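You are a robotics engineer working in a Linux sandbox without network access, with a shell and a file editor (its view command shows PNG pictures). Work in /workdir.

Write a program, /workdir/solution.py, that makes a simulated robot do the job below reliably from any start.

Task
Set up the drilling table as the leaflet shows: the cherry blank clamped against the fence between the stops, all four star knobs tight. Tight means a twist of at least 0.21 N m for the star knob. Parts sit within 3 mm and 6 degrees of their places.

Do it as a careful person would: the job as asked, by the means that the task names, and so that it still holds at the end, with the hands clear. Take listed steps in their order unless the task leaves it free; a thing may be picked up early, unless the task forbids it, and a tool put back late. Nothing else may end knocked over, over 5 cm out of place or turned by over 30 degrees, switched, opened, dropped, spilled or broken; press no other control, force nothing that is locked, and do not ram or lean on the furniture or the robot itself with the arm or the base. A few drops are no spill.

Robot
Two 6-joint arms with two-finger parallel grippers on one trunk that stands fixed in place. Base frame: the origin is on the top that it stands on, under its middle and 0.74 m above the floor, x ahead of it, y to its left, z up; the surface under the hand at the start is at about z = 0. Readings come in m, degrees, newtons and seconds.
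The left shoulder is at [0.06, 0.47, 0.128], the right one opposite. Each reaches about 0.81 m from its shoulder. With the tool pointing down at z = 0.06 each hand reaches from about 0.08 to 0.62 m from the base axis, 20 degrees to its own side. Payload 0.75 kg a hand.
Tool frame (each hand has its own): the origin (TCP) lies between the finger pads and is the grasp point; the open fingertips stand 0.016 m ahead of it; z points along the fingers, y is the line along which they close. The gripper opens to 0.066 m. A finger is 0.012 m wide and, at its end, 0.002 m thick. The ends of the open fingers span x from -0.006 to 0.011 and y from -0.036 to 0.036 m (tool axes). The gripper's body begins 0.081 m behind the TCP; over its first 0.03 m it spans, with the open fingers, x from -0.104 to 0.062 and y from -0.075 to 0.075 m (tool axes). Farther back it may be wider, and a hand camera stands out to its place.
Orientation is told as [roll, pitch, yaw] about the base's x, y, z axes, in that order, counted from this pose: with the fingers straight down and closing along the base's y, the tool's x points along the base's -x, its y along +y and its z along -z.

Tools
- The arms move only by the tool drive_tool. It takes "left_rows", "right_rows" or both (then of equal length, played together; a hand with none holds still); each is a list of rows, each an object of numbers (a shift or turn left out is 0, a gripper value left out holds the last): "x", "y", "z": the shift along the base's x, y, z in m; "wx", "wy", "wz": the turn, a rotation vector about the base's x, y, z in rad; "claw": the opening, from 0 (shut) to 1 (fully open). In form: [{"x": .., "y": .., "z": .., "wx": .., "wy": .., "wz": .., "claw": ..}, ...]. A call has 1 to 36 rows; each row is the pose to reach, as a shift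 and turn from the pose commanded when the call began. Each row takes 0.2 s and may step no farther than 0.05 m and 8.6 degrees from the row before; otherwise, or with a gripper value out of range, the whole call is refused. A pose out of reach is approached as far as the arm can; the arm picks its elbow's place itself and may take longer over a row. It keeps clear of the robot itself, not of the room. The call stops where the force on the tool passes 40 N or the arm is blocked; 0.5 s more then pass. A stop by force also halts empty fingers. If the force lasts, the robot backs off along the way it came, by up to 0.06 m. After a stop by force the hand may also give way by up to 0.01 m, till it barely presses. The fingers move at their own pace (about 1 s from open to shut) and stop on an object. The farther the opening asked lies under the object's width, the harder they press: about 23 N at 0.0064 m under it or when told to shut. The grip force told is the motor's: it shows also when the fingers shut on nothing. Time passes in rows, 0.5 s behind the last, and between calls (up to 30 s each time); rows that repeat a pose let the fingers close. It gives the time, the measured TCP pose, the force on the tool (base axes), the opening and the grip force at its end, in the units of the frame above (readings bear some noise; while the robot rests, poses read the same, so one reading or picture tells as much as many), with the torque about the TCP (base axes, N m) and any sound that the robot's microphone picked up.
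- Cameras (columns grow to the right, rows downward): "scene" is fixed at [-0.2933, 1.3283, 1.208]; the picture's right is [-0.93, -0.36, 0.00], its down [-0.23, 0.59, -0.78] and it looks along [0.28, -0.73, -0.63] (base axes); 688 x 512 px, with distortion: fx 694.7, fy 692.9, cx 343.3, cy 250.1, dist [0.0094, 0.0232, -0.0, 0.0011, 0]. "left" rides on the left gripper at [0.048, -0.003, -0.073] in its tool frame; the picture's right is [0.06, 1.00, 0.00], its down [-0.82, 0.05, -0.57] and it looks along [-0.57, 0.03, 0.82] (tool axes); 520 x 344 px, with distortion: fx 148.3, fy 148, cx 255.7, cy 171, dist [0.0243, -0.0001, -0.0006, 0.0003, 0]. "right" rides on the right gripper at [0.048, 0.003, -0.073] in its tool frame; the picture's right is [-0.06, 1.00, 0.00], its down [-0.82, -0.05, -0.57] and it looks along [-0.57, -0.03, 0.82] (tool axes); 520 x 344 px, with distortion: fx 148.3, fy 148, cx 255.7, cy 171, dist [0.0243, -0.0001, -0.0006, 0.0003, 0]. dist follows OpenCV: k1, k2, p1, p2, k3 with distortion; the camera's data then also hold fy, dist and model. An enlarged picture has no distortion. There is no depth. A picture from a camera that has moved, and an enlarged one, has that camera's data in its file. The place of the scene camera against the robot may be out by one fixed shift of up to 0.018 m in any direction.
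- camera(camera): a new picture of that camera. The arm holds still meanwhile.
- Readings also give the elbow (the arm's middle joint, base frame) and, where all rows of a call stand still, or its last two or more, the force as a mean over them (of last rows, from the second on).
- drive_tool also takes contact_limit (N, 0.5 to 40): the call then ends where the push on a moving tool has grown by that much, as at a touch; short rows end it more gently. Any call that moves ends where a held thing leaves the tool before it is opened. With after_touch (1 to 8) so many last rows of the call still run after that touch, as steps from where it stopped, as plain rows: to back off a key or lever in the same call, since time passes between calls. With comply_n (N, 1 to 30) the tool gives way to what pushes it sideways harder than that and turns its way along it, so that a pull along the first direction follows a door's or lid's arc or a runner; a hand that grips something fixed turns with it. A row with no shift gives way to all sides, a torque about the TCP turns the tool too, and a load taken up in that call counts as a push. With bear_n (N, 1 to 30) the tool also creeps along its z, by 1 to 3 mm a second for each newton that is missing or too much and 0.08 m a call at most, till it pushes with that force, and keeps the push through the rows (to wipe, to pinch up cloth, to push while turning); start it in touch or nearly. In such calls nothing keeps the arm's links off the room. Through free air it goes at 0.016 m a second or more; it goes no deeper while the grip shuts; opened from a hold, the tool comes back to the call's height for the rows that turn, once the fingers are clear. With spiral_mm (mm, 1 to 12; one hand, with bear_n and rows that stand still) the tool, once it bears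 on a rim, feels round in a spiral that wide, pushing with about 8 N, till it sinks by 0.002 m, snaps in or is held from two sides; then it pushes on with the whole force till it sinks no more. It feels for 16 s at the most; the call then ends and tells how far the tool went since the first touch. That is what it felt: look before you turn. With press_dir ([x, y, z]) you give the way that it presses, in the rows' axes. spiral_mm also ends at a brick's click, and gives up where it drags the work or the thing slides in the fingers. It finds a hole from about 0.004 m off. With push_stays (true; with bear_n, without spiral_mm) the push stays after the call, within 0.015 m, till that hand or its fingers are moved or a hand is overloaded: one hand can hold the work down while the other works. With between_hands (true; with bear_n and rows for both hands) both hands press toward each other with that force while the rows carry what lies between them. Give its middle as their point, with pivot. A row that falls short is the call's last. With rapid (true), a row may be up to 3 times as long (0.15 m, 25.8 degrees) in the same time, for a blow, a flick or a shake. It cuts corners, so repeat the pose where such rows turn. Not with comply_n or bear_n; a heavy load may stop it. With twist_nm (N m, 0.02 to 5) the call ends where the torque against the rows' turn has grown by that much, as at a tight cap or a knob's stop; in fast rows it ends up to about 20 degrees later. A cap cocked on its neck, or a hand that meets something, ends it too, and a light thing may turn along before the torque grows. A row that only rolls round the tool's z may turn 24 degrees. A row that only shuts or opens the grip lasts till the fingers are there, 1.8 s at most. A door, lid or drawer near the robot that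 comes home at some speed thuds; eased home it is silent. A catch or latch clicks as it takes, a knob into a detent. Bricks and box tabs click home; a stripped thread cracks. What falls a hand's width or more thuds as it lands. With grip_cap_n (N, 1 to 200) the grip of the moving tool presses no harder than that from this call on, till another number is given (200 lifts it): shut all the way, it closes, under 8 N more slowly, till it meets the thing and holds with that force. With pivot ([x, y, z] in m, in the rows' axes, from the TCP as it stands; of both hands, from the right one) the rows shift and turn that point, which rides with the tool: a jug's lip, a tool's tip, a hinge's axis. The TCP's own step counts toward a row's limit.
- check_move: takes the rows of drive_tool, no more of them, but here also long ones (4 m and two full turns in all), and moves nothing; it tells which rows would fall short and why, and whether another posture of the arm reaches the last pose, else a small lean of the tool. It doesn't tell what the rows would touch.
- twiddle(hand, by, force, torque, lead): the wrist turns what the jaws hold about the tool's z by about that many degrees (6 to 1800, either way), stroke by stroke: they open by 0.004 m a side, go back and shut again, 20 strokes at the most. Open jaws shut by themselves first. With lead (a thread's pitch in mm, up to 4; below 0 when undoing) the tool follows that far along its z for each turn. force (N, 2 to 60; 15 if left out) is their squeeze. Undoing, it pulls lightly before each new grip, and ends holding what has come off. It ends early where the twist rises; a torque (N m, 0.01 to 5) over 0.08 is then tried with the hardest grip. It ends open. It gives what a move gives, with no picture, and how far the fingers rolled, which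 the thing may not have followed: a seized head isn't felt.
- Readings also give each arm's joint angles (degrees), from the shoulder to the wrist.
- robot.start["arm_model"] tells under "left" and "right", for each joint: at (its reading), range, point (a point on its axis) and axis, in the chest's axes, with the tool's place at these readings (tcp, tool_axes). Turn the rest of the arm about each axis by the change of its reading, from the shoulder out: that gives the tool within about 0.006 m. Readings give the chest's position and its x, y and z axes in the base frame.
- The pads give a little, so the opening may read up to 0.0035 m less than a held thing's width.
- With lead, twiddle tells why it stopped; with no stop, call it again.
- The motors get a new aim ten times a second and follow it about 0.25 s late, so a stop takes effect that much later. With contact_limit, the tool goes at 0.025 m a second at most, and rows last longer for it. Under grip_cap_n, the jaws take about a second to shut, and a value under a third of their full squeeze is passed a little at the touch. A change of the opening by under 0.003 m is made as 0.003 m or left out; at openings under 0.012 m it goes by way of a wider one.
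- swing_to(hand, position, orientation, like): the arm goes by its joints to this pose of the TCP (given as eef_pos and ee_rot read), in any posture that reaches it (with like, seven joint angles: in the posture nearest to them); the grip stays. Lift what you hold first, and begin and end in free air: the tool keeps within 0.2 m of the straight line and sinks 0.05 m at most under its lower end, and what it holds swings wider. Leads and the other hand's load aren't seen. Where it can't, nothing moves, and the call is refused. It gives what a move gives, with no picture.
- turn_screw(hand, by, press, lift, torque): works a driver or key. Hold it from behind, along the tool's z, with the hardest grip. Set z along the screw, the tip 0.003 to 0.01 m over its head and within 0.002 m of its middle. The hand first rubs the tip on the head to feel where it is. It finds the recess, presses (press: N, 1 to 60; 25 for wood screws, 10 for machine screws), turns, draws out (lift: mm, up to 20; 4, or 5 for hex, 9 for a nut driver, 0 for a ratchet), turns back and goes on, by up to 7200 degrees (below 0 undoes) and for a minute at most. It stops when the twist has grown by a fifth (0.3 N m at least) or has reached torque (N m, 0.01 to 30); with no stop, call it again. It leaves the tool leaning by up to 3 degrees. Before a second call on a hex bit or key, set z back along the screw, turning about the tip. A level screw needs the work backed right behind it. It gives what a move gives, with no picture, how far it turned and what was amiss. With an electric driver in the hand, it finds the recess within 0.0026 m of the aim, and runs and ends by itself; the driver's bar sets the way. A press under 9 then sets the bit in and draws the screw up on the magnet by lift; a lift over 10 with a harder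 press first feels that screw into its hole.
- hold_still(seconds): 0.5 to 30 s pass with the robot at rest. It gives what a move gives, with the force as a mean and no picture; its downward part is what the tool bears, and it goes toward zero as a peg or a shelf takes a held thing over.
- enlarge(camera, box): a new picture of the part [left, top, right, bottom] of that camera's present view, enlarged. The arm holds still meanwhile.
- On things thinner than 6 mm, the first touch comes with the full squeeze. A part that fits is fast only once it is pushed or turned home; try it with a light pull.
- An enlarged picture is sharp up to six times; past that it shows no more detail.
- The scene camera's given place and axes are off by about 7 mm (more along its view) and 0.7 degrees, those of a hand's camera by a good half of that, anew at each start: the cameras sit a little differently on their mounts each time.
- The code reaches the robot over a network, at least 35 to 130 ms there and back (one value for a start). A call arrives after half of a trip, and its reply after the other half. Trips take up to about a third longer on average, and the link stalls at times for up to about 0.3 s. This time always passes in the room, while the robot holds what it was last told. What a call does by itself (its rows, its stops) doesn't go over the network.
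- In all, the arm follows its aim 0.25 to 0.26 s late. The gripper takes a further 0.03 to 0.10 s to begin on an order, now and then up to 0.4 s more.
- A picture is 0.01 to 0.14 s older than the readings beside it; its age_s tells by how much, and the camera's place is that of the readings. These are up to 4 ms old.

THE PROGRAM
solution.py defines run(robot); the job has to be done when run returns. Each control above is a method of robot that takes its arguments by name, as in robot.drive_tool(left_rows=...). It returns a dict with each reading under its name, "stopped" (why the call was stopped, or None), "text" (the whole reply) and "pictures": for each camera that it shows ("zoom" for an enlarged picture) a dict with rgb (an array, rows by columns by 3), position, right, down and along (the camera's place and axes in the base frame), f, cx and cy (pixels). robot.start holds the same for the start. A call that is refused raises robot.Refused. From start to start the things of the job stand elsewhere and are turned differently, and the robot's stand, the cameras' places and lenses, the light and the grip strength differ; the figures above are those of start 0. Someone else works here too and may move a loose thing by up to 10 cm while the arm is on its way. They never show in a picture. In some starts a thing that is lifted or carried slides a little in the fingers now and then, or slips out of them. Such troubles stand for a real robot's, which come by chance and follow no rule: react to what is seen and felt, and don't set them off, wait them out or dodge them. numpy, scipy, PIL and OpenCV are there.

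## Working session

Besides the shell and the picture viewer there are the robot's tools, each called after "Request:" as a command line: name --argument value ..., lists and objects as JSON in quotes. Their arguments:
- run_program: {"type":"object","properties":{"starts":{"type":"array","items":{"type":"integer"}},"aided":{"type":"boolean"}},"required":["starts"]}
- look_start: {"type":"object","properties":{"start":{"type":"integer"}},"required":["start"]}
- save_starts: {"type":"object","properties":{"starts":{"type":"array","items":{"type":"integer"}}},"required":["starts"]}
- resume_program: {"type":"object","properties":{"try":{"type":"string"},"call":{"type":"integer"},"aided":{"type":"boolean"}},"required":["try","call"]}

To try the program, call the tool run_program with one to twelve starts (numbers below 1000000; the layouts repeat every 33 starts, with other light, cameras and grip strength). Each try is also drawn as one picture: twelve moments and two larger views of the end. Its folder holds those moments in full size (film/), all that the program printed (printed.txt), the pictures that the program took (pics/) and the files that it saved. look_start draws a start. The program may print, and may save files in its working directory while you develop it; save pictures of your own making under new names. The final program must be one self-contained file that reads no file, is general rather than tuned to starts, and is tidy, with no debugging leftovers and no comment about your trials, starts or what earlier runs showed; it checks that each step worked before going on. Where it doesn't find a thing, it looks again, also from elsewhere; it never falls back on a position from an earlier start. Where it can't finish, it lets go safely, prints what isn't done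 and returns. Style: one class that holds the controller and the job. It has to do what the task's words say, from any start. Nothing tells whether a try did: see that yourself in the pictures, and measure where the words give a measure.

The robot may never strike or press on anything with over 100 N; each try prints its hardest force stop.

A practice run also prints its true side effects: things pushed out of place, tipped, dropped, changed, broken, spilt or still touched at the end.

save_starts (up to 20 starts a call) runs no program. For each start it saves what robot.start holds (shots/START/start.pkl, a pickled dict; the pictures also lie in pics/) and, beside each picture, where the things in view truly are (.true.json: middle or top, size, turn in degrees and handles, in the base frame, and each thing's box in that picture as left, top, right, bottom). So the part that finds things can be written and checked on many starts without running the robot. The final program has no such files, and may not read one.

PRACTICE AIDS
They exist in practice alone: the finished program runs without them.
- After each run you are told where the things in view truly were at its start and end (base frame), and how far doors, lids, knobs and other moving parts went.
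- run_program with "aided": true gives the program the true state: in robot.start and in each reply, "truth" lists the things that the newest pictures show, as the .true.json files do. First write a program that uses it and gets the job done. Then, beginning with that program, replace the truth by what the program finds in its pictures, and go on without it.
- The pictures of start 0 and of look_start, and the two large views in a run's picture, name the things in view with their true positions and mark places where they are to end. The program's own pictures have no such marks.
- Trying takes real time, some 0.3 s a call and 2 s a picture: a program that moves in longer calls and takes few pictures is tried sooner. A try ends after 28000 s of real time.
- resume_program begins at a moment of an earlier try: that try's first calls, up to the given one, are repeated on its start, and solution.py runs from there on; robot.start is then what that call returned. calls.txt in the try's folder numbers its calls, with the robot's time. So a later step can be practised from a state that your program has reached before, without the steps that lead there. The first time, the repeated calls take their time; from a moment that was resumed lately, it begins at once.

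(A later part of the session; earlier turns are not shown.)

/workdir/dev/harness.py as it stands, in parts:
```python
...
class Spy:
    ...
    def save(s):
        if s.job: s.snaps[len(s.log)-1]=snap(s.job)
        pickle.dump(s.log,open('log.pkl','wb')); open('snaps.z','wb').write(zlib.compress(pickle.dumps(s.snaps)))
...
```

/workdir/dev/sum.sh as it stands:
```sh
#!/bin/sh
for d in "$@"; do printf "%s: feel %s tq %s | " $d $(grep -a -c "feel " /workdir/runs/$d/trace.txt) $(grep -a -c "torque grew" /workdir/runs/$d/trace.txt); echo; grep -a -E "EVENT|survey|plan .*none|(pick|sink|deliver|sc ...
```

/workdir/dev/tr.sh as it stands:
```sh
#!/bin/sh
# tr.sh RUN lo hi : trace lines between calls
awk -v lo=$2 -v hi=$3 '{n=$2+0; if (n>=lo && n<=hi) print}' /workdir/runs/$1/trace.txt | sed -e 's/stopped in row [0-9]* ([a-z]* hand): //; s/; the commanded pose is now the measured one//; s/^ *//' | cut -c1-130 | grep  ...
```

Request:
run_program --starts '[132,134,136,138,139,140,144,146,147,149]'

```text
start 132: the program ran to its end; ended at 1680 s after 635 calls; force stops 0; side effects: none; picture: runs/038_start132/film.png
truly, at the start (base frame, m): drilling table middle [0.395, 0.06, 0.044], turned -90.0 degrees; backer insert middle [0.453, 0.463, 0.009], turned -73.0 degrees; maple fence middle [0.224, 0.021, 0.029], turned -87.0 degrees; cherry rail blank middle [0.338, 0.324, 0.01], turned -5.0 degrees; stop block middle [0.535, 0.331, 0.029], turned 1.0 degrees; walnut riser middle [0.413, -0.427, 0.015], turned -55.0 degrees; hold-down arm middle [0.066, -0.151, 0.008], turned 15.0 degrees; stop block middle [0.276, 0.415, 0.029], turned 102.0 degrees; walnut riser middle [0.121, -0.045, 0.015], turned 125.0 degrees; hold-down arm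 middle [0.134, -0.254, 0.008], turned -128.0 degrees; star knob middle [0.22, -0.263, 0.011], turned -108.0 degrees; star knob middle [0.202, -0.335, 0.011], turned -85.0 degrees; star knob middle [0.288, -0.281, 0.011], turned -71.0 degrees; star knob middle [0.346, -0.376, 0.011], turned -5.0 degrees; drilling table leaflet middle [0.67, -0.041, 0.133], turned -87.0 degrees
truly, at the end (base frame, m): drilling table middle [0.395, 0.06, 0.044], turned -90.0 degrees; backer insert middle [0.414, 0.06, 0.021], turned -90.0 degrees; maple fence middle [0.465, 0.059, 0.059], turned -90.0 degrees; cherry rail blank middle [0.338, 0.324, 0.01], turned -5.0 degrees; stop block middle [0.535, 0.331, 0.029], turned 1.0 degrees; walnut riser middle [0.413, -0.427, 0.015], turned -55.0 degrees; hold-down arm middle [0.066, -0.151, 0.008], turned 15.0 degrees; stop block middle [0.276, 0.415, 0.029], turned 102.0 degrees; walnut riser middle [0.121, -0.045, 0.015], turned 125.0 degrees; hold-down arm middle [0.134, -0.254, 0.008], turned -128.0 degrees; star knob middle [0.22, -0.263, 0.011], turned -108.0 degrees; star knob middle [0.144, -0.358, 0.011], turned -78.0 degrees; star knob middle [0.464, -0.011, 0.085], turned -119.0 degrees; star knob middle [0.472, 0.122, 0.091], turned 58.0 degrees
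Stopped: the star knob is not in its place. Not done: tighten the fence's knobs; fit the stops; lay the blank against the fence; fit the risers; fit the hold-down arms; tighten the arms' knobs; check the result.
cpu 339 calls 636

start 134: the program ran to its end; ended at 2679 s after 1209 calls; force stops 0; side effects: none; picture: runs/038_start134/film.png
truly, at the start (base frame, m): drilling table middle [0.395, 0.06, 0.044], turned -90.0 degrees; backer insert middle [0.599, 0.384, 0.009], turned 44.0 degrees; maple fence middle [0.186, 0.028, 0.029], turned -95.0 degrees; cherry rail blank middle [0.336, 0.28, 0.01], turned -179.0 degrees; stop block middle [0.085, 0.124, 0.029], turned -37.0 degrees; walnut riser middle [0.11, -0.233, 0.015], turned -48.0 degrees; hold-down arm middle [0.446, -0.207, 0.008], turned 106.0 degrees; stop block middle [0.384, 0.4, 0.029], turned -74.0 degrees; walnut riser middle [0.173, -0.356, 0.015], turned -122.0 degrees; hold-down arm middle [0.275, -0.422, 0.008], turned 84.0 degrees; star knob middle [0.238, -0.254, 0.011], turned -108.0 degrees; star knob middle [0.26, -0.339, 0.011], turned -70.0 degrees; star knob middle [0.414, -0.332, 0.011], turned -53.0 degrees; star knob middle [0.352, -0.234, 0.011], turned 90.0 degrees; drilling table leaflet middle [0.685, 0.09, 0.133], turned -83.0 degrees
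truly, at the end (base frame, m): drilling table middle [0.392, 0.06, 0.044], turned -90.0 degrees; backer insert middle [0.412, 0.059, 0.021], turned 0.0 degrees; maple fence middle [0.461, 0.06, 0.059], turned -89.0 degrees; cherry rail blank middle [0.414, 0.058, 0.04], turned 91.0 degrees; stop block middle [0.46, 0.195, 0.06], turned 91.0 degrees; walnut riser middle [0.346, 0.129, 0.04], turned 90.0 degrees; hold-down arm middle [0.375, -0.01, 0.057], turned -89.0 degrees; stop block middle [0.463, -0.076, 0.06], turned 91.0 degrees; walnut riser middle [0.347, -0.01, 0.04], turned -90.0 degrees; hold-down arm middle [0.374, 0.129, 0.057], turned -90.0 degrees; star knob middle [0.461, 0.13, 0.085], turned -136.0 degrees; star knob middle [0.347, -0.011, 0.076], turned -63.0 degrees; star knob middle [0.462, -0.01, 0.085], turned -89.0 degrees; star knob middle [0.346, 0.129, 0.076], turned -84.0 degrees
The drilling table is set up.
cpu 203 calls 1210

start 136: the program ran to its end; ended at 2558 s after 1123 calls; force stops 0; side effects: none; picture: runs/038_start136/film.png
truly, at the start (base frame, m): drilling table middle [0.395, 0.06, 0.044], turned -90.0 degrees; backer insert middle [0.381, 0.428, 0.009], turned -65.0 degrees; maple fence middle [0.2, 0.073, 0.029], turned -101.0 degrees; cherry rail blank middle [0.357, 0.33, 0.01], turned 0.0 degrees; stop block middle [0.18, 0.307, 0.029], turned -1.0 degrees; walnut riser middle [0.249, -0.391, 0.015], turned 10.0 degrees; hold-down arm middle [0.48, -0.168, 0.008], turned 130.0 degrees; stop block middle [0.506, 0.519, 0.029], turned -88.0 degrees; walnut riser middle [0.432, -0.37, 0.015], turned -84.0 degrees; hold-down arm middle [0.08, -0.117, 0.008], turned -81.0 degrees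; star knob middle [0.211, -0.328, 0.011], turned -91.0 degrees; star knob middle [0.423, -0.274, 0.011], turned -66.0 degrees; star knob middle [0.366, -0.372, 0.011], turned -65.0 degrees; drilling table leaflet middle [0.686, 0.091, 0.133], turned -79.0 degrees
truly, at the end (base frame, m): drilling table middle [0.387, 0.061, 0.044], turned -90.0 degrees; backer insert middle [0.407, 0.061, 0.021], turned -90.0 degrees; maple fence middle [0.457, 0.061, 0.059], turned 90.0 degrees; cherry rail blank middle [0.409, 0.059, 0.04], turned -90.0 degrees; stop block middle [0.456, 0.196, 0.06], turned 90.0 degrees; walnut riser middle [0.342, -0.009, 0.04], turned 90.0 degrees; hold-down arm middle [0.368, 0.13, 0.057], turned -90.0 degrees; stop block middle [0.458, -0.075, 0.06], turned 91.0 degrees; walnut riser middle [0.341, 0.13, 0.04], turned 90.0 degrees; hold-down arm middle [0.369, -0.009, 0.057], turned -89.0 degrees; star knob middle [0.456, 0.131, 0.085], turned -47.0 degrees; star knob middle [0.341, 0.13, 0.076], turned 175.0 degrees; star knob middle [0.457, -0.009, 0.085], turned -77.0 degrees; star knob middle [0.342, -0.01, 0.076], turned -101.0 degrees
The drilling table is set up.
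cpu 157 calls 1124

start 138: the program ran to its end; ended at 2557 s after 1159 calls; force stops 0; side effects: none; picture: runs/038_start138/film.png
truly, at the start (base frame, m): drilling table middle [0.395, 0.06, 0.044], turned -90.0 degrees; backer insert middle [0.566, 0.367, 0.009], turned -129.0 degrees; maple fence middle [0.184, -0.007, 0.029], turned -108.0 degrees; cherry rail blank middle [0.361, 0.279, 0.01], turned -1.0 degrees; stop block middle [0.128, 0.322, 0.029], turned -127.0 degrees; walnut riser middle [0.494, -0.279, 0.015], turned -52.0 degrees; hold-down arm middle [0.488, -0.178, 0.008], turned 85.0 degrees; stop block middle [0.39, 0.46, 0.029], turned 111.0 degrees; walnut riser middle [0.373, -0.349, 0.015], turned -96.0 degrees; hold-down arm middle [0.179, -0.307, 0.008], turned -4.0 degrees; star knob middle [0.236, -0.284, 0.011], turned -98.0 degrees; star knob middle [0.314, -0.414, 0.011], turned -62.0 degrees; star knob middle [0.377, -0.271, 0.011], turned -87.0 degrees; star knob middle [0.313, -0.345, 0.011], turned -7.0 degrees; drilling table leaflet middle [0.694, 0.045, 0.133], turned -82.0 degrees
truly, at the end (base frame, m): drilling table middle [0.393, 0.062, 0.044], turned -89.0 degrees; backer insert middle [0.412, 0.062, 0.021], turned 91.0 degrees; maple fence middle [0.463, 0.063, 0.059], turned -89.0 degrees; cherry rail blank middle [0.416, 0.06, 0.04], turned -89.0 degrees; stop block middle [0.461, 0.198, 0.06], turned -89.0 degrees; walnut riser middle [0.347, 0.131, 0.04], turned -89.0 degrees; hold-down arm middle [0.374, 0.131, 0.057], turned -90.0 degrees; stop block middle [0.465, -0.073, 0.06], turned -88.0 degrees; walnut riser middle [0.349, -0.009, 0.04], turned -89.0 degrees;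 hold-down arm middle [0.375, -0.009, 0.057], turned -89.0 degrees; star knob middle [0.348, -0.009, 0.076], turned -169.0 degrees; star knob middle [0.347, 0.131, 0.076], turned -17.0 degrees; star knob middle [0.463, -0.008, 0.085], turned -138.0 degrees; star knob middle [0.462, 0.132, 0.085], turned 28.0 degrees
The drilling table is set up.
cpu 171 calls 1160

start 139: the program ran to its end; ended at 2504 s after 1047 calls; force stops 0; side effects: none; picture: runs/038_start139/film.png
truly, at the start (base frame, m): drilling table middle [0.345, -0.04, 0.044], turned -90.0 degrees; backer insert middle [0.443, 0.309, 0.009], turned -105.0 degrees; maple fence middle [0.188, -0.012, 0.029], turned -94.0 degrees; cherry rail blank middle [0.255, 0.227, 0.01], turned 13.0 degrees; stop block middle [0.104, 0.028, 0.029], turned 39.0 degrees; walnut riser middle [0.047, -0.09, 0.015], turned 20.0 degrees; hold-down arm middle [0.358, -0.279, 0.008], turned -86.0 degrees; stop block middle [0.273, 0.409, 0.029], turned 64.0 degrees; walnut riser middle [0.453, -0.474, 0.015], turned 101.0 degrees; hold-down arm middle [0.372, -0.38, 0.008], turned -142.0 degrees; star knob middle [0.057, -0.319, 0.011], turned -126.0 degrees; star knob middle [0.178, -0.409, 0.011], turned -41.0 degrees; star knob middle [0.288, -0.377, 0.011], turned -35.0 degrees; star knob middle [0.171, -0.331, 0.011], turned -17.0 degrees
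truly, at the end (base frame, m): drilling table middle [0.344, -0.04, 0.044], turned -90.0 degrees; backer insert middle [0.363, -0.04, 0.021], turned -90.0 degrees; maple fence middle [0.414, -0.039, 0.059], turned -90.0 degrees; cherry rail blank middle [0.367, -0.041, 0.04], turned 90.0 degrees; stop block middle [0.415, -0.175, 0.06], turned -88.0 degrees; walnut riser middle [0.299, 0.03, 0.04], turned -90.0 degrees; hold-down arm middle [0.326, -0.109, 0.057], turned -90.0 degrees; stop block middle [0.414, 0.097, 0.06], turned -90.0 degrees; walnut riser middle [0.299, -0.11, 0.04], turned 90.0 degrees; hold-down arm middle [0.326, 0.03, 0.057], turned -90.0 degrees; star knob middle [0.414, -0.109, 0.085], turned 120.0 degrees; star knob middle [0.299, 0.03, 0.076], turned 16.0 degrees; star knob middle [0.414, 0.031, 0.085], turned -65.0 degrees; star knob middle [0.299, -0.11, 0.076], turned -104.0 degrees
The drilling table is set up.
cpu 187 calls 1048

start 140: the program ran to its end; ended at 2694 s after 1193 calls; force stops 0; side effects: none; picture: runs/038_start140/film.png
truly, at the start (base frame, m): drilling table middle [0.395, 0.06, 0.044], turned -90.0 degrees; backer insert middle [0.515, 0.441, 0.009], turned 28.0 degrees; maple fence middle [0.241, 0.074, 0.029], turned -92.0 degrees; cherry rail blank middle [0.474, 0.293, 0.01], turned 2.0 degrees; stop block middle [0.158, 0.338, 0.029], turned 28.0 degrees; walnut riser middle [0.106, -0.169, 0.015], turned -152.0 degrees; hold-down arm middle [0.135, -0.062, 0.008], turned 146.0 degrees; stop block middle [0.377, 0.393, 0.029], turned -44.0 degrees; walnut riser middle [0.121, -0.312, 0.015], turned -11.0 degrees; hold-down arm middle [0.403, -0.257, 0.008], turned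 -62.0 degrees; star knob middle [0.174, -0.244, 0.011], turned -107.0 degrees; star knob middle [0.241, -0.379, 0.011], turned -67.0 degrees; star knob middle [0.378, -0.179, 0.011], turned -56.0 degrees; star knob middle [0.335, -0.391, 0.011], turned -29.0 degrees; drilling table leaflet middle [0.7, 0.005, 0.133], turned -96.0 degrees
truly, at the end (base frame, m): drilling table middle [0.393, 0.058, 0.044], turned -92.0 degrees; backer insert middle [0.412, 0.058, 0.021], turned -2.0 degrees; maple fence middle [0.462, 0.056, 0.059], turned 88.0 degrees; cherry rail blank middle [0.414, 0.056, 0.04], turned -92.0 degrees; stop block middle [0.458, -0.08, 0.06], turned -92.0 degrees; walnut riser middle [0.35, 0.13, 0.04], turned -92.0 degrees; hold-down arm middle [0.373, -0.01, 0.057], turned -91.0 degrees; stop block middle [0.466, 0.192, 0.06], turned -92.0 degrees; walnut riser middle [0.346, -0.01, 0.04], turned -92.0 degrees; hold-down arm middle [0.377, 0.13, 0.057], turned -92.0 degrees; star knob middle [0.35, 0.13, 0.076], turned 156.0 degrees; star knob middle [0.465, 0.126, 0.085], turned -44.0 degrees; star knob middle [0.46, -0.014, 0.085], turned -60.0 degrees; star knob middle [0.345, -0.01, 0.076], turned 12.0 degrees
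The drilling table is set up.
cpu 200 calls 1194

start 144: the program ran to its end; ended at 2698 s after 1138 calls; force stops 0; side effects: none; picture: runs/038_start144/film.png
truly, at the start (base frame, m): drilling table middle [0.395, 0.06, 0.044], turned -90.0 degrees; backer insert middle [0.238, 0.422, 0.009], turned 131.0 degrees; maple fence middle [0.226, 0.073, 0.029], turned -92.0 degrees; cherry rail blank middle [0.307, 0.29, 0.01], turned 0.0 degrees; stop block middle [0.413, 0.444, 0.029], turned 114.0 degrees; walnut riser middle [0.124, -0.081, 0.015], turned 102.0 degrees; hold-down arm middle [0.612, -0.288, 0.008], turned 71.0 degrees; stop block middle [0.478, 0.338, 0.029], turned 143.0 degrees; walnut riser middle [0.12, -0.197, 0.015], turned 109.0 degrees; hold-down arm middle [0.465, -0.23, 0.008], turned 84.0 degrees; star knob middle [0.227, -0.291, 0.011], turned 180.0 degrees; star knob middle [0.242, -0.393, 0.011], turned 29.0 degrees; star knob middle [0.37, -0.234, 0.011], turned -66.0 degrees; star knob middle [0.422, -0.383, 0.011], turned -34.0 degrees; drilling table leaflet middle [0.667, -0.008, 0.133], turned -90.0 degrees
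truly, at the end (base frame, m): drilling table middle [0.392, 0.06, 0.044], turned -90.0 degrees; backer insert middle [0.412, 0.06, 0.021], turned -180.0 degrees; maple fence middle [0.461, 0.061, 0.059], turned -89.0 degrees; cherry rail blank middle [0.414, 0.061, 0.04], turned -89.0 degrees; stop block middle [0.462, -0.075, 0.06], turned -89.0 degrees; walnut riser middle [0.346, 0.13, 0.04], turned 91.0 degrees; hold-down arm middle [0.374, 0.13, 0.057], turned -90.0 degrees; stop block middle [0.46, 0.197, 0.06], turned 90.0 degrees; walnut riser middle [0.347, -0.01, 0.04], turned 90.0 degrees; hold-down arm middle [0.375, -0.009, 0.057], turned -89.0 degrees; star knob middle [0.462, 0.13, 0.085], turned -152.0 degrees; star knob middle [0.348, -0.01, 0.076], turned 75.0 degrees; star knob middle [0.347, 0.13, 0.076], turned -121.0 degrees; star knob middle [0.463, -0.01, 0.085], turned -27.0 degrees
The drilling table is set up.
cpu 220 calls 1139

start 146: the program ran to its end; ended at 2657 s after 1159 calls; force stops 0; side effects: none; picture: runs/038_start146/film.png
truly, at the start (base frame, m): drilling table middle [0.395, 0.06, 0.044], turned -90.0 degrees; backer insert middle [0.632, 0.401, 0.009], turned 144.0 degrees; maple fence middle [0.205, 0.051, 0.029], turned -88.0 degrees; cherry rail blank middle [0.358, 0.307, 0.01], turned 5.0 degrees; stop block middle [0.287, 0.472, 0.029], turned 71.0 degrees; walnut riser middle [0.125, -0.005, 0.015], turned 151.0 degrees; hold-down arm middle [0.46, -0.415, 0.008], turned -131.0 degrees; stop block middle [0.109, 0.228, 0.029], turned -36.0 degrees; walnut riser middle [0.055, -0.176, 0.015], turned -126.0 degrees; hold-down arm middle [0.462, -0.279, 0.008], turned -107.0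 degrees; star knob middle [0.367, -0.194, 0.011], turned -61.0 degrees; star knob middle [0.129, -0.311, 0.011], turned -77.0 degrees; star knob middle [0.356, -0.28, 0.011], turned -59.0 degrees; star knob middle [0.297, -0.384, 0.011], turned -53.0 degrees; drilling table leaflet middle [0.636, 0.081, 0.133], turned -86.0 degrees
truly, at the end (base frame, m): drilling table middle [0.394, 0.06, 0.044], turned -90.0 degrees; backer insert middle [0.414, 0.06, 0.021], turned -180.0 degrees; maple fence middle [0.465, 0.06, 0.059], turned -90.0 degrees; cherry rail blank middle [0.417, 0.06, 0.04], turned -90.0 degrees; stop block middle [0.463, -0.076, 0.06], turned -89.0 degrees; walnut riser middle [0.35, 0.13, 0.04], turned -90.0 degrees; hold-down arm middle [0.376, -0.009, 0.057], turned -90.0 degrees; stop block middle [0.466, 0.195, 0.06], turned 89.0 degrees; walnut riser middle [0.35, -0.009, 0.04], turned -90.0 degrees; hold-down arm middle [0.377, 0.13, 0.057], turned -90.0 degrees; star knob middle [0.35, 0.131, 0.076], turned -2.0 degrees; star knob middle [0.465, 0.13, 0.085], turned -90.0 degrees; star knob middle [0.464, -0.01, 0.085], turned -124.0 degrees; star knob middle [0.349, -0.009, 0.076], turned -71.0 degrees
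The drilling table is set up.
cpu 203 calls 1160

start 147: the program ran to its end; ended at 2602 s after 1129 calls; force stops 0; side effects: none; picture: runs/038_start147/film.png
truly, at the start (base frame, m): drilling table middle [0.395, 0.06, 0.044], turned -90.0 degrees; backer insert middle [0.45, 0.405, 0.009], turned -173.0 degrees; maple fence middle [0.236, 0.052, 0.029], turned -90.0 degrees; cherry rail blank middle [0.441, 0.305, 0.01], turned 9.0 degrees; stop block middle [0.352, 0.425, 0.029], turned -80.0 degrees; walnut riser middle [0.153, -0.098, 0.015], turned 148.0 degrees; hold-down arm middle [0.405, -0.221, 0.008], turned 166.0 degrees; stop block middle [0.244, 0.378, 0.029], turned -109.0 degrees; walnut riser middle [0.39, -0.33, 0.015], turned -175.0 degrees; hold-down arm middle [0.508, -0.206, 0.008], turned -121.0 degrees; star knob middle [0.18, -0.248, 0.011], turned -96.0 degrees; star knob middle [0.208, -0.371, 0.011], turned -97.0 degrees; star knob middle [0.303, -0.249, 0.011], turned -83.0 degrees; star knob middle [0.28, -0.352, 0.011], turned -36.0 degrees; drilling table leaflet middle [0.673, 0.025, 0.133], turned -92.0 degrees
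truly, at the end (base frame, m): drilling table middle [0.392, 0.06, 0.044], turned -90.0 degrees; backer insert middle [0.412, 0.06, 0.021], turned 0.0 degrees; maple fence middle [0.462, 0.06, 0.059], turned -90.0 degrees; cherry rail blank middle [0.414, 0.059, 0.04], turned -91.0 degrees; stop block middle [0.462, 0.196, 0.06], turned -90.0 degrees; walnut riser middle [0.347, 0.13, 0.04], turned -90.0 degrees; hold-down arm middle [0.374, 0.13, 0.057], turned -90.0 degrees; stop block middle [0.462, -0.075, 0.06], turned 91.0 degrees; walnut riser middle [0.348, -0.01, 0.04], turned -90.0 degrees; hold-down arm middle [0.374, -0.01, 0.057], turned -90.0 degrees; star knob middle [0.463, 0.13, 0.085], turned -128.0 degrees; star knob middle [0.347, -0.009, 0.076], turned -123.0 degrees; star knob middle [0.462, -0.01, 0.085], turned -146.0 degrees; star knob middle [0.348, 0.131, 0.076], turned -122.0 degrees
The drilling table is set up.
cpu 194 calls 1130

start 149: the program ran to its end; ended at 2590 s after 1183 calls; force stops 0; side effects: none; picture: runs/038_start149/film.png
truly, at the start (base frame, m): drilling table middle [0.395, 0.06, 0.044], turned -90.0 degrees; backer insert middle [0.231, 0.519, 0.009], turned -35.0 degrees; maple fence middle [0.195, 0.06, 0.029], turned -88.0 degrees; cherry rail blank middle [0.281, 0.324, 0.01], turned 15.0 degrees; stop block middle [0.502, 0.335, 0.029], turned 133.0 degrees; walnut riser middle [0.421, -0.181, 0.015], turned -109.0 degrees; hold-down arm middle [0.108, -0.188, 0.008], turned -100.0 degrees; stop block middle [0.354, 0.513, 0.029], turned -164.0 degrees; walnut riser middle [0.32, -0.18, 0.022], turned -90.0 degrees; hold-down arm middle [0.41, -0.309, 0.008], turned 89.0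 degrees; star knob middle [0.191, -0.3, 0.011], turned -84.0 degrees; star knob middle [0.12, -0.355, 0.011], turned 65.0 degrees; star knob middle [0.254, -0.227, 0.011], turned -67.0 degrees; star knob middle [0.229, -0.355, 0.011], turned -11.0 degrees; drilling table leaflet middle [0.69, 0.063, 0.133], turned -82.0 degrees
truly, at the end (base frame, m): drilling table middle [0.389, 0.059, 0.044], turned -89.0 degrees; backer insert middle [0.408, 0.059, 0.021], turned -89.0 degrees; maple fence middle [0.459, 0.058, 0.059], turned -89.0 degrees; cherry rail blank middle [0.411, 0.058, 0.04], turned -89.0 degrees; stop block middle [0.46, -0.077, 0.06], turned -89.0 degrees; walnut riser middle [0.345, -0.011, 0.04], turned -89.0 degrees; hold-down arm middle [0.369, 0.128, 0.057], turned -89.0 degrees; stop block middle [0.456, 0.194, 0.06], turned -89.0 degrees; walnut riser middle [0.343, 0.128, 0.04], turned -89.0 degrees; hold-down arm middle [0.372, -0.011, 0.057], turned -89.0 degrees; star knob middle [0.459, -0.011, 0.085], turned -148.0 degrees; star knob middle [0.343, 0.128, 0.076], turned 153.0 degrees; star knob middle [0.344, -0.012, 0.076], turned -121.0 degrees; star knob middle [0.458, 0.129, 0.085], turned 15.0 degrees
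The drilling table is set up.
cpu 166 calls 1184
```

```bash
cd /workdir; sh dev/sum.sh 038_start132; sh dev/tr.sh 038_start132 290 420 "^m |allows" | head -150
```

```text
038_start132: feel 7 tq 2 | 
  sink 419-439 False
  travel 440-439 False l z56.1 err 231.9 164.0 93.5 -17.2 -20.6 31.2 F [12 -9 5]
  put_back 440-441 None
  examine 442-443 False star knob 0.17 76.7 63.7 124.6 0.1 -26.6 -58.6
  deliver 402-446 False
  pick 449-462 False
  deliver 449-462 False
  plan 463-462 none
  EVENT 514 left None None [left hand out of reach approached as far as the arm can] held None -55.2 419.4 111.0 17
  EVENT 524 left None None [left hand out of reach approached as far as the arm can] held None -85.2 418.8 115.3 17
  EVENT 525 left None None [left hand out of reach approached as far as the arm can] held None -94.1 389.8 112.6 -1
  survey 463-530 [blank block block arm arm riser riser knob knob@59 knob@100]
  plan 531-530 none
  EVENT 569 right None None [right hand out of reach approached as far as the arm can] held None 131.2 -378.4 105.5 -
  EVENT 576 right None None [right hand out of reach approached as far as the arm can] held None -74.6 -424.2 115.8 -
  EVENT 577 right None None [right hand out of reach approached as far as the arm can] held None -82.4 -395.0 113.5 1
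  EVENT 580 left None None [left hand out of reach approached as far as the arm can] held None -86.7 418.1 115.3 17
  EVENT 581 left None None [left hand out of reach approached as far as the arm can] held None -92.5 388.7 113.2 -1
  survey 531-585 [blank block block arm arm riser riser knob knob knob@60]
  plan 586-585 none
  EVENT 623 right None None [right hand out of reach approached as far as the arm can] held None 132.4 -378.4 106.1 -
  survey 586-633 [blank block block arm arm riser riser knob knob knob@60]
  plan 634-633 none
claw 290-291 50.0 -> 50.0 0.1 N
follow 292-292 True r z96.9 err -0.4 0.1 -0.3 -0.1 -0.0 -0.0 F [-3, -3, -2]
claw 293-293 0.0 -> 31.9 33.3 N
follow 294-294 True r z96.8 err 0.8 -0.6 0.3 -0.0 -0.1 -0.2 F [-10, -15, -4]
twist 294-294 True 60 by 6.0 tq 0.15 now 19.0 M [0.25, -0.38, 0.1] op 31.9
claw 295-295 50.0 -> 49.9 0.1 N
follow 296-296 True r z96.9 err -1.2 1.6 2.0 0.3 -0.0 0.1 F [-5, -4, -2]
follow 297-297 True r z96.9 err 0.3 0.0 -0.4 0.0 0.1 -0.2 F [-3, -3, -4]
claw 298-298 0.0 -> 31.9 32.8 N
follow 299-299 True r z96.2 err -0.3 0.1 0.5 0.0 0.1 -0.2 F [0, 1, 3]
twist 299-299 True 60 by 6.0 tq 0.15 now 18.9 M [-0.24, 0.23, -0.04] op 31.9
claw 300-301 50.0 -> 49.9 0.0 N
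follow 302-302 True r z96.9 err -0.1 -0.8 -1.1 0.1 -0.1 0.0 F [-6, -5, -3]
claw 303-303 0.0 -> 32.0 33.0 N
follow 304-304 True r z95.8 err -0.7 0.5 -0.1 0.2 0.1 -0.0 F [-8, -10, 0]
twist 304-304 True 60 by 6.0 tq 0.15 now 19.1 M [0.14, -0.19, 0.05] op 32.0
claw 305-305 50.0 -> 50.0 0.2 N
follow 306-306 True r z96.9 err 0.2 -0.2 -0.8 -0.1 0.1 0.1 F [2, 0, 0]
claw 307-307 0.0 -> 31.9 32.9 N
follow 308-308 True r z96.1 err 0.7 -0.4 0.3 0.0 0.1 -0.3 F [-2, -4, 1]
twist 308-308 True 60 by 6.0 tq 0.15 now 18.9 M [0.09, -0.21, 0.11] op 31.9
claw 309-310 50.0 -> 49.9 0.0 N
follow 311-311 True r z96.9 err -0.1 -0.3 -1.1 -0.1 0.1 0.1 F [0, 0, -2]
claw 312-312 0.0 -> 31.9 32.0 N
follow 313-313 True r z95.7 err 0.2 -0.1 0.2 0.0 0.1 -0.3 F [8, 11, 2]
twist 313-313 True 60 by 6.0 tq 0.15 now 19.0 M [-0.32, 0.36, -0.05] op 31.9
claw 314-315 50.0 -> 49.9 0.1 N
follow 316-316 True r z96.9 err 0.4 -0.3 1.7 -0.0 0.0 -0.1 F [-10, -9, -5]
claw 317-317 0.0 -> 31.9 33.0 N
follow 318-318 True r z98.6 err 0.5 -0.5 0.3 -0.1 -0.0 -0.0 F [-7, -11, -2]
twist 318-318 True 60 by 6.0 tq 0.15 now 19.1 M [0.16, -0.48, 0.06] op 31.9
claw 319-319 50.0 -> 49.9 0.1 N
follow 320-320 True r z96.9 err 0.0 -0.0 -0.1 0.1 0.0 0.1 F [0, 0, -1]
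claw 321-321 0.0 -> 31.9 33.4 N
follow 322-322 True r z96.4 err 0.6 -0.9 0.1 -0.1 0.2 -0.6 F [5, 7, 5]
twist 322-322 True 60 by 6.0 tq 0.15 now 18.5 M [-0.22, 0.15, -0.09] op 31.9
claw 323-324 50.0 -> 49.9 0.1 N
follow 325-325 True r z96.9 err 0.0 0.6 -1.0 -0.3 -0.1 -0.0 F [-5, -5, -4]
claw 326-327 0.0 -> 31.9 33.3 N
follow 328-328 True r z96.5 err 1.3 -1.3 0.2 0.0 0.1 -0.2 F [-6, -10, -1]
twist 328-328 True 59 by 6.0 tq 0.15 now 18.8 M [0.15, -0.36, -0.02] op 31.9
claw 329-329 50.0 -> 49.9 0.0 N
follow 330-330 True r z96.9 err -0.4 0.2 1.0 0.3 -0.0 -0.1 F [0, 0, -2]
claw 331-331 0.0 -> 31.9 33.4 N
follow 332-332 True r z98.1 err 0.5 -0.2 0.1 0.1 0.3 -0.2 F [-8, -13, -2]
twist 332-332 True 60 by 6.0 tq 0.15 now 18.8 M [0.42, -0.23, 0.12] op 31.9
claw 333-334 50.0 -> 49.9 0.1 N
follow 335-335 True r z96.9 err 1.1 -0.5 -0.8 -0.0 -0.1 -0.1 F [9, 8, 2]
claw 336-336 0.0 -> 31.9 33.2 N
follow 337-337 True r z96.0 err 0.1 -0.1 -0.0 0.1 -0.0 -0.1 F [-2, -4, 0]
twist 337-337 True 60 by 6.0 tq 0.15 now 19.1 M [0.13, -0.33, 0.07] op 31.9
claw 338-338 50.0 -> 49.9 0.2 N
follow 339-339 True r z96.9 err 0.3 0.4 -0.2 -0.1 0.1 0.1 F [-4, -4, -3]
claw 340-340 0.0 -> 31.9 33.1 N
follow 341-341 True r z96.7 err 1.4 -1.1 0.3 0.3 -0.3 -0.1 F [-4, -10, -3]
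twist 341-341 True 60 by 6.0 tq 0.15 now 19.3 M [0.33, -0.44, 0.11] op 31.9
claw 342-343 50.0 -> 49.9 0.1 N
follow 344-344 True r z96.9 err 0.9 -0.9 1.1 0.1 -0.1 -0.2 F [-7, -7, -3]
claw 345-345 0.0 -> 31.9 33.1 N
follow 346-346 True r z97.7 err -0.1 -0.4 0.3 0.2 0.1 -0.0 F [-9, -16, -4]
twist 346-346 True 60 by 6.0 tq 0.15 now 19.0 M [0.44, -0.19, 0.14] op 31.9
claw 347-347 50.0 -> 49.9 0.0 N
follow 348-348 True r z96.9 err -0.5 -0.2 -0.1 0.1 0.0 -0.1 F [-1, -1, -2]
claw 349-349 0.0 -> 31.9 33.2 N
follow 350-350 True r z96.5 err -0.4 0.1 -0.1 0.1 0.0 -0.1 F [2, 3, 0]
twist 350-350 True 60 by 6.0 tq 0.15 now 19.0 M [-0.15, -0.1, -0.13] op 31.9
claw 351-351 50.0 -> 49.9 0.1 N
follow 352-352 True r z96.9 err 0.8 0.2 -0.8 -0.1 0.1 0.1 F [-6, -5, -4]
claw 353-353 0.0 -> 31.9 33.0 N
follow 354-354 True r z96.0 err 1.4 -1.3 0.3 0.0 0.0 -0.3 F [-3, -7, 0]
twist 354-354 True 60 by 6.0 tq 0.15 now 19.1 M [0.18, -0.21, 0.09] op 31.9
claw 355-355 50.0 -> 49.9 0.2 N
follow 356-356 True r z96.9 err -0.1 -0.5 -0.2 0.1 0.2 -0.1 F [-5, -4, -2]
claw 357-357 0.0 -> 31.9 32.7 N
EVENT 358 right the torque grew by the amount asked None [] held None 462.4 -3.6 97.1 -47.
follow 358-358 False r z97.3 err 1.2 -1.5 -0.2 -0.1 0.0 17.9 F [-5, -5, 0]
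twist 358-358 False 60 by 6.0 tq 0.15 now 36.9 M [0.09, -0.28, -0.19] op 31.9
claw 359-360 50.0 -> 49.9 0.1 N
follow 361-361 True r z96.9 err 0.7 1.5 1.5 0.3 -0.2 0.8 F [5, 6, -3]
follow 362-362 True r z96.9 err -0.0 0.1 0.9 0.1 -0.2 0.1 F [10, 12, -1]
claw 363-363 0.0 -> 31.9 32.7 N
EVENT 364 right the torque grew by the amount asked None [] held None 461.6 -3.8 98.3 -41.
follow 364-364 False r z98.0 err 0.0 -1.3 0.3 -0.2 0.0 17.0 F [-5, -7, 0]
twist 364-364 False 22 by 1.2 tq 0.30 now 32.1 M [0.36, -0.14, 0.06] op 31.9
claw 365-366 50.0 -> 49.9 0.2 N
follow 367-367 True r z133.3 err 1.1 2.3 13.2 1.2 -1.1 0.2 F [8, 9, 4]
examine 368-369 True star knob 0.69 68.6 -70.9 76.7 0.7 1.0 121.4
plan 370-370 star knob cost 7.7 right at [355.0, -369.0, 24.0] slant 0 via ([230.0, -25.0, 0.0], 0)
travel 371-371 True r z61.4 err 2.4 -0.8 -1.6 -0.2 0.3 0.0 F [-2, 0, -3]
examine 372-373 True star knob 0.72 -48.8 -436.6 2.2 1.7 2.4 115.1
follow 374-374 True r z47.4 err -0.4 -0.1 -2.0 -0.1 0.1 -0.2 F [-1, 0, -3]
follow 375-375 True r z24.1 err -1.3 -0.3 -0.7 -0.1 0.2 0.0 F [0, 1, -2]
claw 376-376 0.0 -> 31.9 33.8 N
follow 377-377 True r z59.1 err -1.6 -1.4 0.6 0.0 -0.2 0.0 F [-2, -1, -2]
check_grip 378-379 True -49.4 -437.2 37.9 -0.8 1.9 -5.0
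pick 371-379 True
travel 380-380 True r z30.9 err -1.7 0.3 -2.4 -0.1 0.1 0.3 F [1, 4, -2]
check_grip 381-382 True -166.7 -89.7 6.6 -0.2 0.0 30.2
follow 383-383 True r z26.0 err -0.2 -0.7 -2.1 -0.3 0.2 -0.1 F [3, 7, 0]
follow 384-384 True r z26.0 err 0.3 0.5 1.3 0.2 -0.1 0.0 F [-2, -2, -1]
check_grip 385-386 True -164.7 -89.5 5.4 -0.0 -0.2 30.1
follow 387-387 True r z25.9 err 0.2 -1.5 -1.6 -0.2 -0.1 0.2 F [-1, -4, -2]
follow 388-388 True r z25.9 err 0.6 0.7 1.0 0.0 -0.1 -0.2 F [1, 3, -1]
follow 389-389 True r z25.9 err 0.3 0.6 2.0 0.4 -0.2 -0.1 F [0, 1, -1]
follow 390-390 True r z25.9 err 0.3 -0.4 -0.0 -0.1 -0.0 0.1 F [-1, -3, -3]
approach 380-390 ..
follow 391-391 True r z21.3 err 0.3 -0.4 2.6 0.0 -0.1 -0.1 F [-3, -5, -1]
follow 392-392 True r z19.5 err 0.2 0.4 4.5 0.2 -0.1 -0.1 F [0, 0, 3]
lower 391-392 True level 0.0 miss 0.2 0.5 2.1 0.2 -0.1 -0.1
check_grip 393-394 True -164.8 -89.5 2.1 0.2 -0.2 29.8
sink 391-394 True
claw 395-396 48.0 -> 47.9 0.0 N
follow 397-397 True r z61.3 err -0.2 0.2 1.3 0.2 0.1 -0.0 F [-1, -2, -2]
let_go 395-397 None
examine 398-399 True star knob 0.70 -165.3 -90.1 2.2 1.3 3.0 149.4
deliver 371-399 True
park 400-400 None
plan 400-401 star knob cost 1.8 left at [232.0, -27.0, 24.0] slant 2 via None
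travel 402-402 True l z62.1 err -1.6 1.9 0.6 0.2 0.2 0.0 F [-4, 14, -4]
examine 403-404 True star knob 0.62 -165.5 -88.5 2.0 2.9 1.0 149.1
follow 405-405 True l z47.9 err 0.5 0.8 0.4 0.1 -0.1 0.1 F [-3, 10, -3]
follow 406-406 True l z24.0 err -0.7 -0.4 0.6 0.0 0.0 -0.0 F [-4, 8, -3]
claw 407-407 0.0 -> 31.9 32.7 N
follow 408-408 True l z59.0 err -0.7 -1.2 -0.9 0.1 -0.1 0.3 F [2, -6, 0]
check_grip 409-410 True -164.7 -88.8 34.8 -0.3 1.6 -90.5
pick 402-410 True
travel 411-411 True l z120.6 err 2.9 0.3 -2.8 0.0 -0.1 0.2 F [12, -10, 4]
check_grip 412-413 True 73.5 70.0 92.7 -0.6 -2.5 -59.4
follow 414-414 True l z117.6 err 0.4 0.8 2.3 0.0 -0.0 0.0 F [-7, 5, -2]
follow 415-415 True l z117.6 err 1.4 -1.0 0.1 -0.2 -0.3 -0.0 F [12, -9, 4]
follow 416-416 True l z117.6 err -0.4 -0.4 -2.3 -0.1 0.2 -0.0 F [8, -6, 1]
check_grip 417-418 True 72.5 67.5 90.4 -0.1 -19.0 -59.4
follow 419-418 False l z116.4 err -4.3 1.4 -0.9 -8.9 -15.9 0.1 F [8, -6, 1]
approach 411-418 ..
follow 419-418 False l z110.0 err -4.3 1.4 5.5 -8.9 -15.9 0.1 F [8, -6, 1]
lower 419-418 False level 0.0 miss 2.6 -2.4 8.4 -8.9 -15.9 0.1
follow 419-418 False l z112.5 err -4.3 1.4 3.0 -8.9 -15.9 0.1 F [8, -6, 1]
feel 419-418 None
follow 419-418 False l z110.0 err -4.3 1.4 5.5 -8.9 -15.9 0.1 F [8, -6, 1]
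lower 419-418 False level 0.0 miss 2.6 -2.4 8.4 -8.9 -15.9 0.1
check_grip 419-420 True 73.9 67.0 90.1 -0.0 -22.8 -59.2
sink 419-439 False
deliver 402-446 False
```

```bash
cd /workdir && sh dev/tr.sh 038_start132 411 470 | cut -c1-125; ls runs/038_start132/pics | sed -n '1,400p' | grep -E "^4[0-6]" | grep png | tr '\n' ' '
```

```text
travel 411-411 True l z120.6 err 2.9 0.3 -2.8 0.0 -0.1 0.2 F [12, -10, 4]
m 413 drilling table 0.91 335 -0.2 -0.2 0.2 -0.0 -0.0 0.2
m 413 star knob 0.59 197 -0.2 0.1 2.1 0.6 -2.3 -0.1
check_grip 412-413 True 73.5 70.0 92.7 -0.6 -2.5 -59.4
follow 414-414 True l z117.6 err 0.4 0.8 2.3 0.0 -0.0 0.0 F [-7, 5, -2]
follow 415-415 True l z117.6 err 1.4 -1.0 0.1 -0.2 -0.3 -0.0 F [12, -9, 4]
follow 416-416 True l z117.6 err -0.4 -0.4 -2.3 -0.1 0.2 -0.0 F [8, -6, 1]
m 418 drilling table 0.90 369 -0.3 0.3 0.2 0.0 -0.0 0.0
m 418 star knob 0.40 157 0.9 -0.0 0.6 -0.1 -18.3 0.2
m 418 star knob 0.40 153 0.0 0.0 1.6 -0.2 -23.9 0.3
check_grip 417-418 True 72.5 67.5 90.4 -0.1 -19.0 -59.4
follow 419-418 False l z116.4 err -4.3 1.4 -0.9 -8.9 -15.9 0.1 F [8, -6, 1]
approach 411-418 ..
follow 419-418 False l z110.0 err -4.3 1.4 5.5 -8.9 -15.9 0.1 F [8, -6, 1]
lower 419-418 False level 0.0 miss 2.6 -2.4 8.4 -8.9 -15.9 0.1
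follow 419-418 False l z112.5 err -4.3 1.4 3.0 -8.9 -15.9 0.1 F [8, -6, 1]
feel 419-418 None
follow 419-418 False l z110.0 err -4.3 1.4 5.5 -8.9 -15.9 0.1 F [8, -6, 1]
lower 419-418 False level 0.0 miss 2.6 -2.4 8.4 -8.9 -15.9 0.1
m 420 drilling table 0.89 370 -0.1 -0.2 0.0 0.1 0.0 -0.0
m 420 star knob 0.40 153 -0.6 0.0 0.6 0.0 -3.6 0.1
m 420 star knob 0.40 153 -0.8 0.0 0.8 0.0 -5.5 0.1
check_grip 419-420 True 73.9 67.0 90.1 -0.0 -22.8 -59.2
follow 421-421 True l z119.7 err -0.8 0.4 -0.9 0.1 0.0 -0.0 F [1, 0, -2]
follow 422-421 False l z118.7 err -5.2 2.1 -0.0 -10.5 -19.0 -0.0 F [1, 0, -2]
follow 422-421 False l z113.3 err -4.8 1.7 5.4 -10.5 -19.0 -0.0 F [1, 0, -2]
lower 422-421 False level 0.0 miss 3.6 -2.9 11.4 -10.5 -19.0 -0.0
follow 422-421 False l z115.8 err -4.8 1.7 2.9 -10.5 -19.0 -0.0 F [1, 0, -2]
feel 422-421 None
follow 422-421 False l z113.3 err -4.8 1.7 5.4 -10.5 -19.0 -0.0 F [1, 0, -2]
lower 422-421 False level 0.0 miss 3.6 -2.9 11.4 -10.5 -19.0 -0.0
m 423 drilling table 0.90 370 0.1 0.1 -0.1 -0.0 0.0 0.0
m 423 star knob 0.40 153 -0.2 0.1 0.1 -0.1 -2.0 0.1
m 423 star knob 0.40 153 -0.3 0.1 0.3 -0.1 -3.1 0.1
check_grip 422-423 True 73.8 67.0 93.3 0.1 -24.8 -59.2
follow 424-424 True l z121.6 err -0.3 -0.1 0.6 -0.0 -0.1 -0.1 F [12, -9, 4]
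follow 425-424 False l z118.7 err -5.2 1.6 3.5 -11.5 -20.9 -0.1 F [12, -9, 4]
follow 425-424 False l z116.4 err -5.7 2.8 5.8 -11.5 -20.9 -0.1 F [12, -9, 4]
lower 425-424 False level 0.0 miss 3.5 -2.2 14.9 -11.5 -20.9 -0.1
follow 425-424 False l z119.4 err -5.7 2.8 2.9 -11.5 -20.9 -0.1 F [12, -9, 4]
feel 425-424 None
follow 425-424 False l z116.4 err -5.7 2.8 5.8 -11.5 -20.9 -0.1 F [12, -9, 4]
lower 425-424 False level 0.0 miss 3.5 -2.2 14.9 -11.5 -20.9 -0.1
m 426 drilling table 0.90 375 0.4 -0.1 0.3 0.0 -0.0 -0.0
m 426 star knob 0.40 153 0.1 0.0 -0.3 -0.2 -0.5 -0.1
m 426 star knob 0.40 153 0.0 0.0 -0.2 -0.4 -1.1 -0.3
check_grip 425-426 True 74.0 66.8 97.5 0.3 -25.5 -59.1
follow 427-427 True l z125.5 err 0.4 -0.2 2.0 -0.0 -0.1 0.2 F [13, -10, 4]
follow 428-427 False l z118.4 err -4.9 2.5 9.1 -11.6 -21.6 0.1 F [13, -10, 4]
follow 428-427 False l z116.6 err -5.5 0.8 10.9 -11.6 -21.6 0.1 F [13, -10, 4]
lower 428-427 False level 0.0 miss 3.9 -4.2 20.5 -11.6 -21.6 0.1
follow 428-427 False l z124.6 err -5.5 0.8 2.9 -11.6 -21.6 0.1 F [13, -10, 4]
feel 428-427 None
follow 428-427 False l z116.6 err -5.5 0.8 10.9 -11.6 -21.6 0.1 F [13, -10, 4]
lower 428-427 False level 0.0 miss 3.9 -4.2 20.5 -11.6 -21.6 0.1
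m 429 drilling table 0.88 379 -0.3 -0.0 -0.1 -0.2 -0.0 0.1
m 429 star knob 0.37 153 0.1 0.0 -0.1 -0.4 0.7 -0.0
m 429 star knob 0.37 153 0.0 0.1 -0.1 -0.8 0.9 -0.2
check_grip 428-429 True 74.1 66.9 102.4 0.7 -24.9 -58.9
follow 430-430 True l z130.3 err 0.4 -0.5 1.4 -0.1 -0.2 -0.0 F [13, -11, 4]
follow 431-430 False l z118.3 err -5.2 0.4 13.4 -11.1 -21.2 0.1 F [13, -11, 4]
follow 431-430 False l z120.8 err -3.4 1.4 10.9 -11.1 -21.2 0.1 F [13, -11, 4]
lower 431-430 False level 0.0 miss 5.8 -3.4 24.8 -11.1 -21.2 0.1
follow 431-430 False l z128.8 err -3.4 1.4 2.9 -11.1 -21.2 0.1 F [13, -11, 4]
feel 431-430 None
follow 431-430 False l z120.8 err -3.4 1.4 10.9 -11.1 -21.2 0.1 F [13, -11, 4]
lower 431-430 False level 0.0 miss 5.8 -3.4 24.8 -11.1 -21.2 0.1
m 432 drilling table 0.90 383 -0.1 -0.1 -0.1 0.1 -0.0 -0.1
m 432 star knob 0.40 153 -0.2 -0.0 0.5 0.1 0.0 -0.2
m 432 star knob 0.40 153 -0.2 -0.0 0.5 0.2 -0.0 -0.2
check_grip 431-432 True 74.6 66.4 106.2 0.7 -25.0 -58.8
follow 433-433 True l z134.6 err 0.8 -1.1 4.0 -0.2 -0.4 0.1 F [11, -8, 4]
follow 434-433 False l z118.8 err -2.7 0.5 19.8 -11.2 -21.6 0.3 F [11, -8, 4]
follow 434-433 False l z127.8 err -5.0 1.0 10.8 -11.2 -21.6 0.3 F [11, -8, 4]
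lower 434-433 False level 0.0 miss 4.6 -4.0 31.2 -11.2 -21.6 0.3
follow 434-433 False l z135.8 err -5.0 1.0 2.8 -11.2 -21.6 0.3 F [11, -8, 4]
feel 434-433 None
follow 434-433 False l z127.8 err -5.0 1.0 10.8 -11.2 -21.6 0.3 F [11, -8, 4]
lower 434-433 False level 0.0 miss 4.6 -4.0 31.2 -11.2 -21.6 0.3
m 435 drilling table 0.84 472 -0.4 -0.2 -0.8 -0.2 0.0 0.2
m 435 star knob 0.38 153 -0.1 0.0 0.1 0.2 0.5 0.1
m 435 star knob 0.37 153 -0.1 0.0 0.0 0.4 0.7 0.1
check_grip 434-435 True 75.3 65.5 112.3 0.3 -25.0 -58.6
follow 436-436 True l z140.8 err 1.0 -0.7 4.8 -0.4 -0.5 0.1 F [11, -8, 5]
follow 437-436 False l z119.0 err -4.1 0.6 26.6 -11.7 -21.5 0.6 F [11, -8, 5]
follow 437-436 False l z134.9 err -2.6 -1.5 10.8 -11.7 -21.5 0.6 F [11, -8, 5]
lower 437-436 False level 0.0 miss 7.0 -6.7 38.2 -11.7 -21.5 0.6
follow 437-436 False l z142.9 err -2.6 -1.5 2.8 -11.7 -21.5 0.6 F [11, -8, 5]
feel 437-436 None
follow 437-436 False l z134.9 err -2.6 -1.5 10.8 -11.7 -21.5 0.6 F [11, -8, 5]
lower 437-436 False level 0.0 miss 7.0 -6.7 38.2 -11.7 -21.5 0.6
m 438 drilling table 0.88 471 0.4 0.4 0.5 0.2 -0.0 -0.2
m 438 star knob 0.42 153 0.1 -0.0 -0.3 0.3 -1.0 0.0
m 438 star knob 0.42 153 0.1 -0.1 -0.4 0.6 -1.3 0.2
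check_grip 437-438 True 76.7 63.9 121.1 0.1 -26.6 -58.5
follow 439-439 True l z149.1 err 0.0 -0.4 0.5 -0.0 0.0 -0.0 F [12, -9, 5]
follow 440-439 False l z118.5 err -2.5 -2.5 31.1 -12.3 -22.3 0.4 F [12, -9, 5]
sink 419-439 False
travel 440-439 False l z56.1 err 231.9 164.0 93.5 -17.2 -20.6 31.2 F [12, -9, 5]
claw 440-440 48.0 -> 47.9 0.1 N
follow 441-441 True l z188.9 err -0.0 0.0 -0.1 0.1 -0.0 0.2 F [6, -4, 3]
let_go 440-441 None
put_back 440-441 None
examine 442-443 False star knob 0.17 76.7 63.7 124.6 0.1 -26.6 -58.6
travel 444-444 True l z209.2 err -0.4 -1.7 -0.7 0.0 0.1 -0.1 F [0, -1, -2]
recognise 445-446 True star knob lean 61 at [458. 127.  98.]
look_over 444-446 True
find_again 444-446 None
park 447-447 None
allows 448-448 True 452.9 80.8 133.0 19.5 148.2 72.7
plan 447-448 star knob cost 33.6 right at [459.0, 117.0, 105.0] slant 54 via ([228.0, 155.0, 0.0], 0)
travel 449-449 True r z133.0 err -1.6 -0.6 -4.4 -0.2 0.4 0.2 F [-7, -7, -5]
examine 450-451 True star knob 0.62 70.1 66.0 86.5 31.7 53.1 -53.4
follow 452-452 True r z120.6 err 1.8 -0.3 0.9 0.3 -0.0 -0.0 F [7, 8, 0]
follow 453-453 True r z120.6 err 0.6 -1.4 2.4 -0.0 -0.1 -0.1 F [-10, -12, -3]
follow 454-454 True r z120.6 err 1.5 0.0 -0.2 0.1 -0.1 -0.3 F [2, 0, 0]
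follow 455-455 True r z120.6 err 0.8 0.4 0.6 0.2 -0.2 -0.1 F [0, -1, -1]
follow 456-456 True r z99.2 err 0.9 1.4 8.3 0.7 -0.3 0.1 F [6, 7, 2]
follow 457-457 True r z99.2 err 0.2 2.2 7.9 0.9 -0.3 -0.1 F [4, 6, 3]
follow 458-458 True r z129.7 err -0.8 -1.0 -2.0 -0.3 0.1 0.1 F [-4, -6, -2]
park 459-459 None
travel 459-460 True l z166.9 err 0.7 -0.4 0.1 -0.0 -0.0 0.2 F [5, -3, 1]
recognise 461-462 True star knob lean 60 at [466. 132.  95.]
look_over 459-462 True
find_again 459-462 None
pick 449-462 False
deliver 449-462 False
plan 463-462 none
survey 463-530 ['blank', 'block', 'block', 'arm', 'arm', 'riser', 'riser', 'knob', 'knob@59', 'knob@100']
411_right.png 412_zoom.png 415_right.png 416_zoom.png 421_right.png 422_zoom.png 424_right.png 425_zoom.png 429_right.png 430_zoom.png 437_right.png 438_zoom.png 442_right.png 443_zoom.png 447_left.png 448_zoom.png 453_left.png 454_zoom.png 457_left.png 458_zoom.png 462_left.png 463_zoom.png 464_left.png 465_zoom.png 467_left.png 468_zoom.png 
```

```bash
cd /workdir && grep -n -E "enlarge|camera" runs/038_start132/calls.txt | sed -n '1,400p' | awk -F: '{print $2}' | awk '$1>=409 && $1<=452' | cut -c1-100 | head -30; ls runs/038_start132/pics | grep png | awk -F_ '$1>=440 && $1<=520' | tr '\n' ' '
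```

```text
409 953.8 s camera
410 953.9 s enlarge
412 959.8 s camera
413 959.8 s enlarge
417 966.1 s camera
418 966.2 s enlarge
419 966.7 s camera
420 966.8 s enlarge
422 969.3 s camera
423 969.4 s enlarge
425 971.8 s camera
426 971.9 s enlarge
428 974.3 s camera
429 974.4 s enlarge
431 976.8 s camera
432 976.9 s enlarge
434 979.4 s camera
435 979.4 s enlarge
437 982.0 s camera
438 982.0 s enlarge
442 988.5 s camera
443 988.6 s enlarge
445 993.0 s camera
446 993.1 s enlarge
450 1035.4 s camera
451 1035.5 s enlarge
442_right.png 443_zoom.png 447_left.png 448_zoom.png 453_left.png 454_zoom.png 457_left.png 458_zoom.png 462_left.png 463_zoom.png 464_left.png 465_zoom.png 467_left.png 468_zoom.png 470_left.png 471_zoom.png 473_left.png 474_zoom.png 476_left.png 477_zoom.png 479_left.png 480_zoom.png 482_left.png 483_zoom.png 487_left.png 488_zoom.png 490_left.png 491_zoom.png 496_right.png 497_zoom.png 507_left.png 508_zoom.png 510_left.png 513_left.png 515_left.png 517_left.png 519_left.png 
```

```bash
cd /workdir && python3 -c "
from PIL import Image
P='runs/038_start132/pics/'
names=['454_zoom','458_zoom','463_zoom','465_zoom','483_zoom','497_zoom']
ims=[Image.open(P+n+'.png').convert('RGB').resize((520,344)) for n in names]
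W=Image.new('RGB',(1560,688))
for i,m in enumerate(ims): W.paste(m,((i%3)*520,(i//3)*344))
W.save('v/m1.png')"
```

```text
(no output)
```

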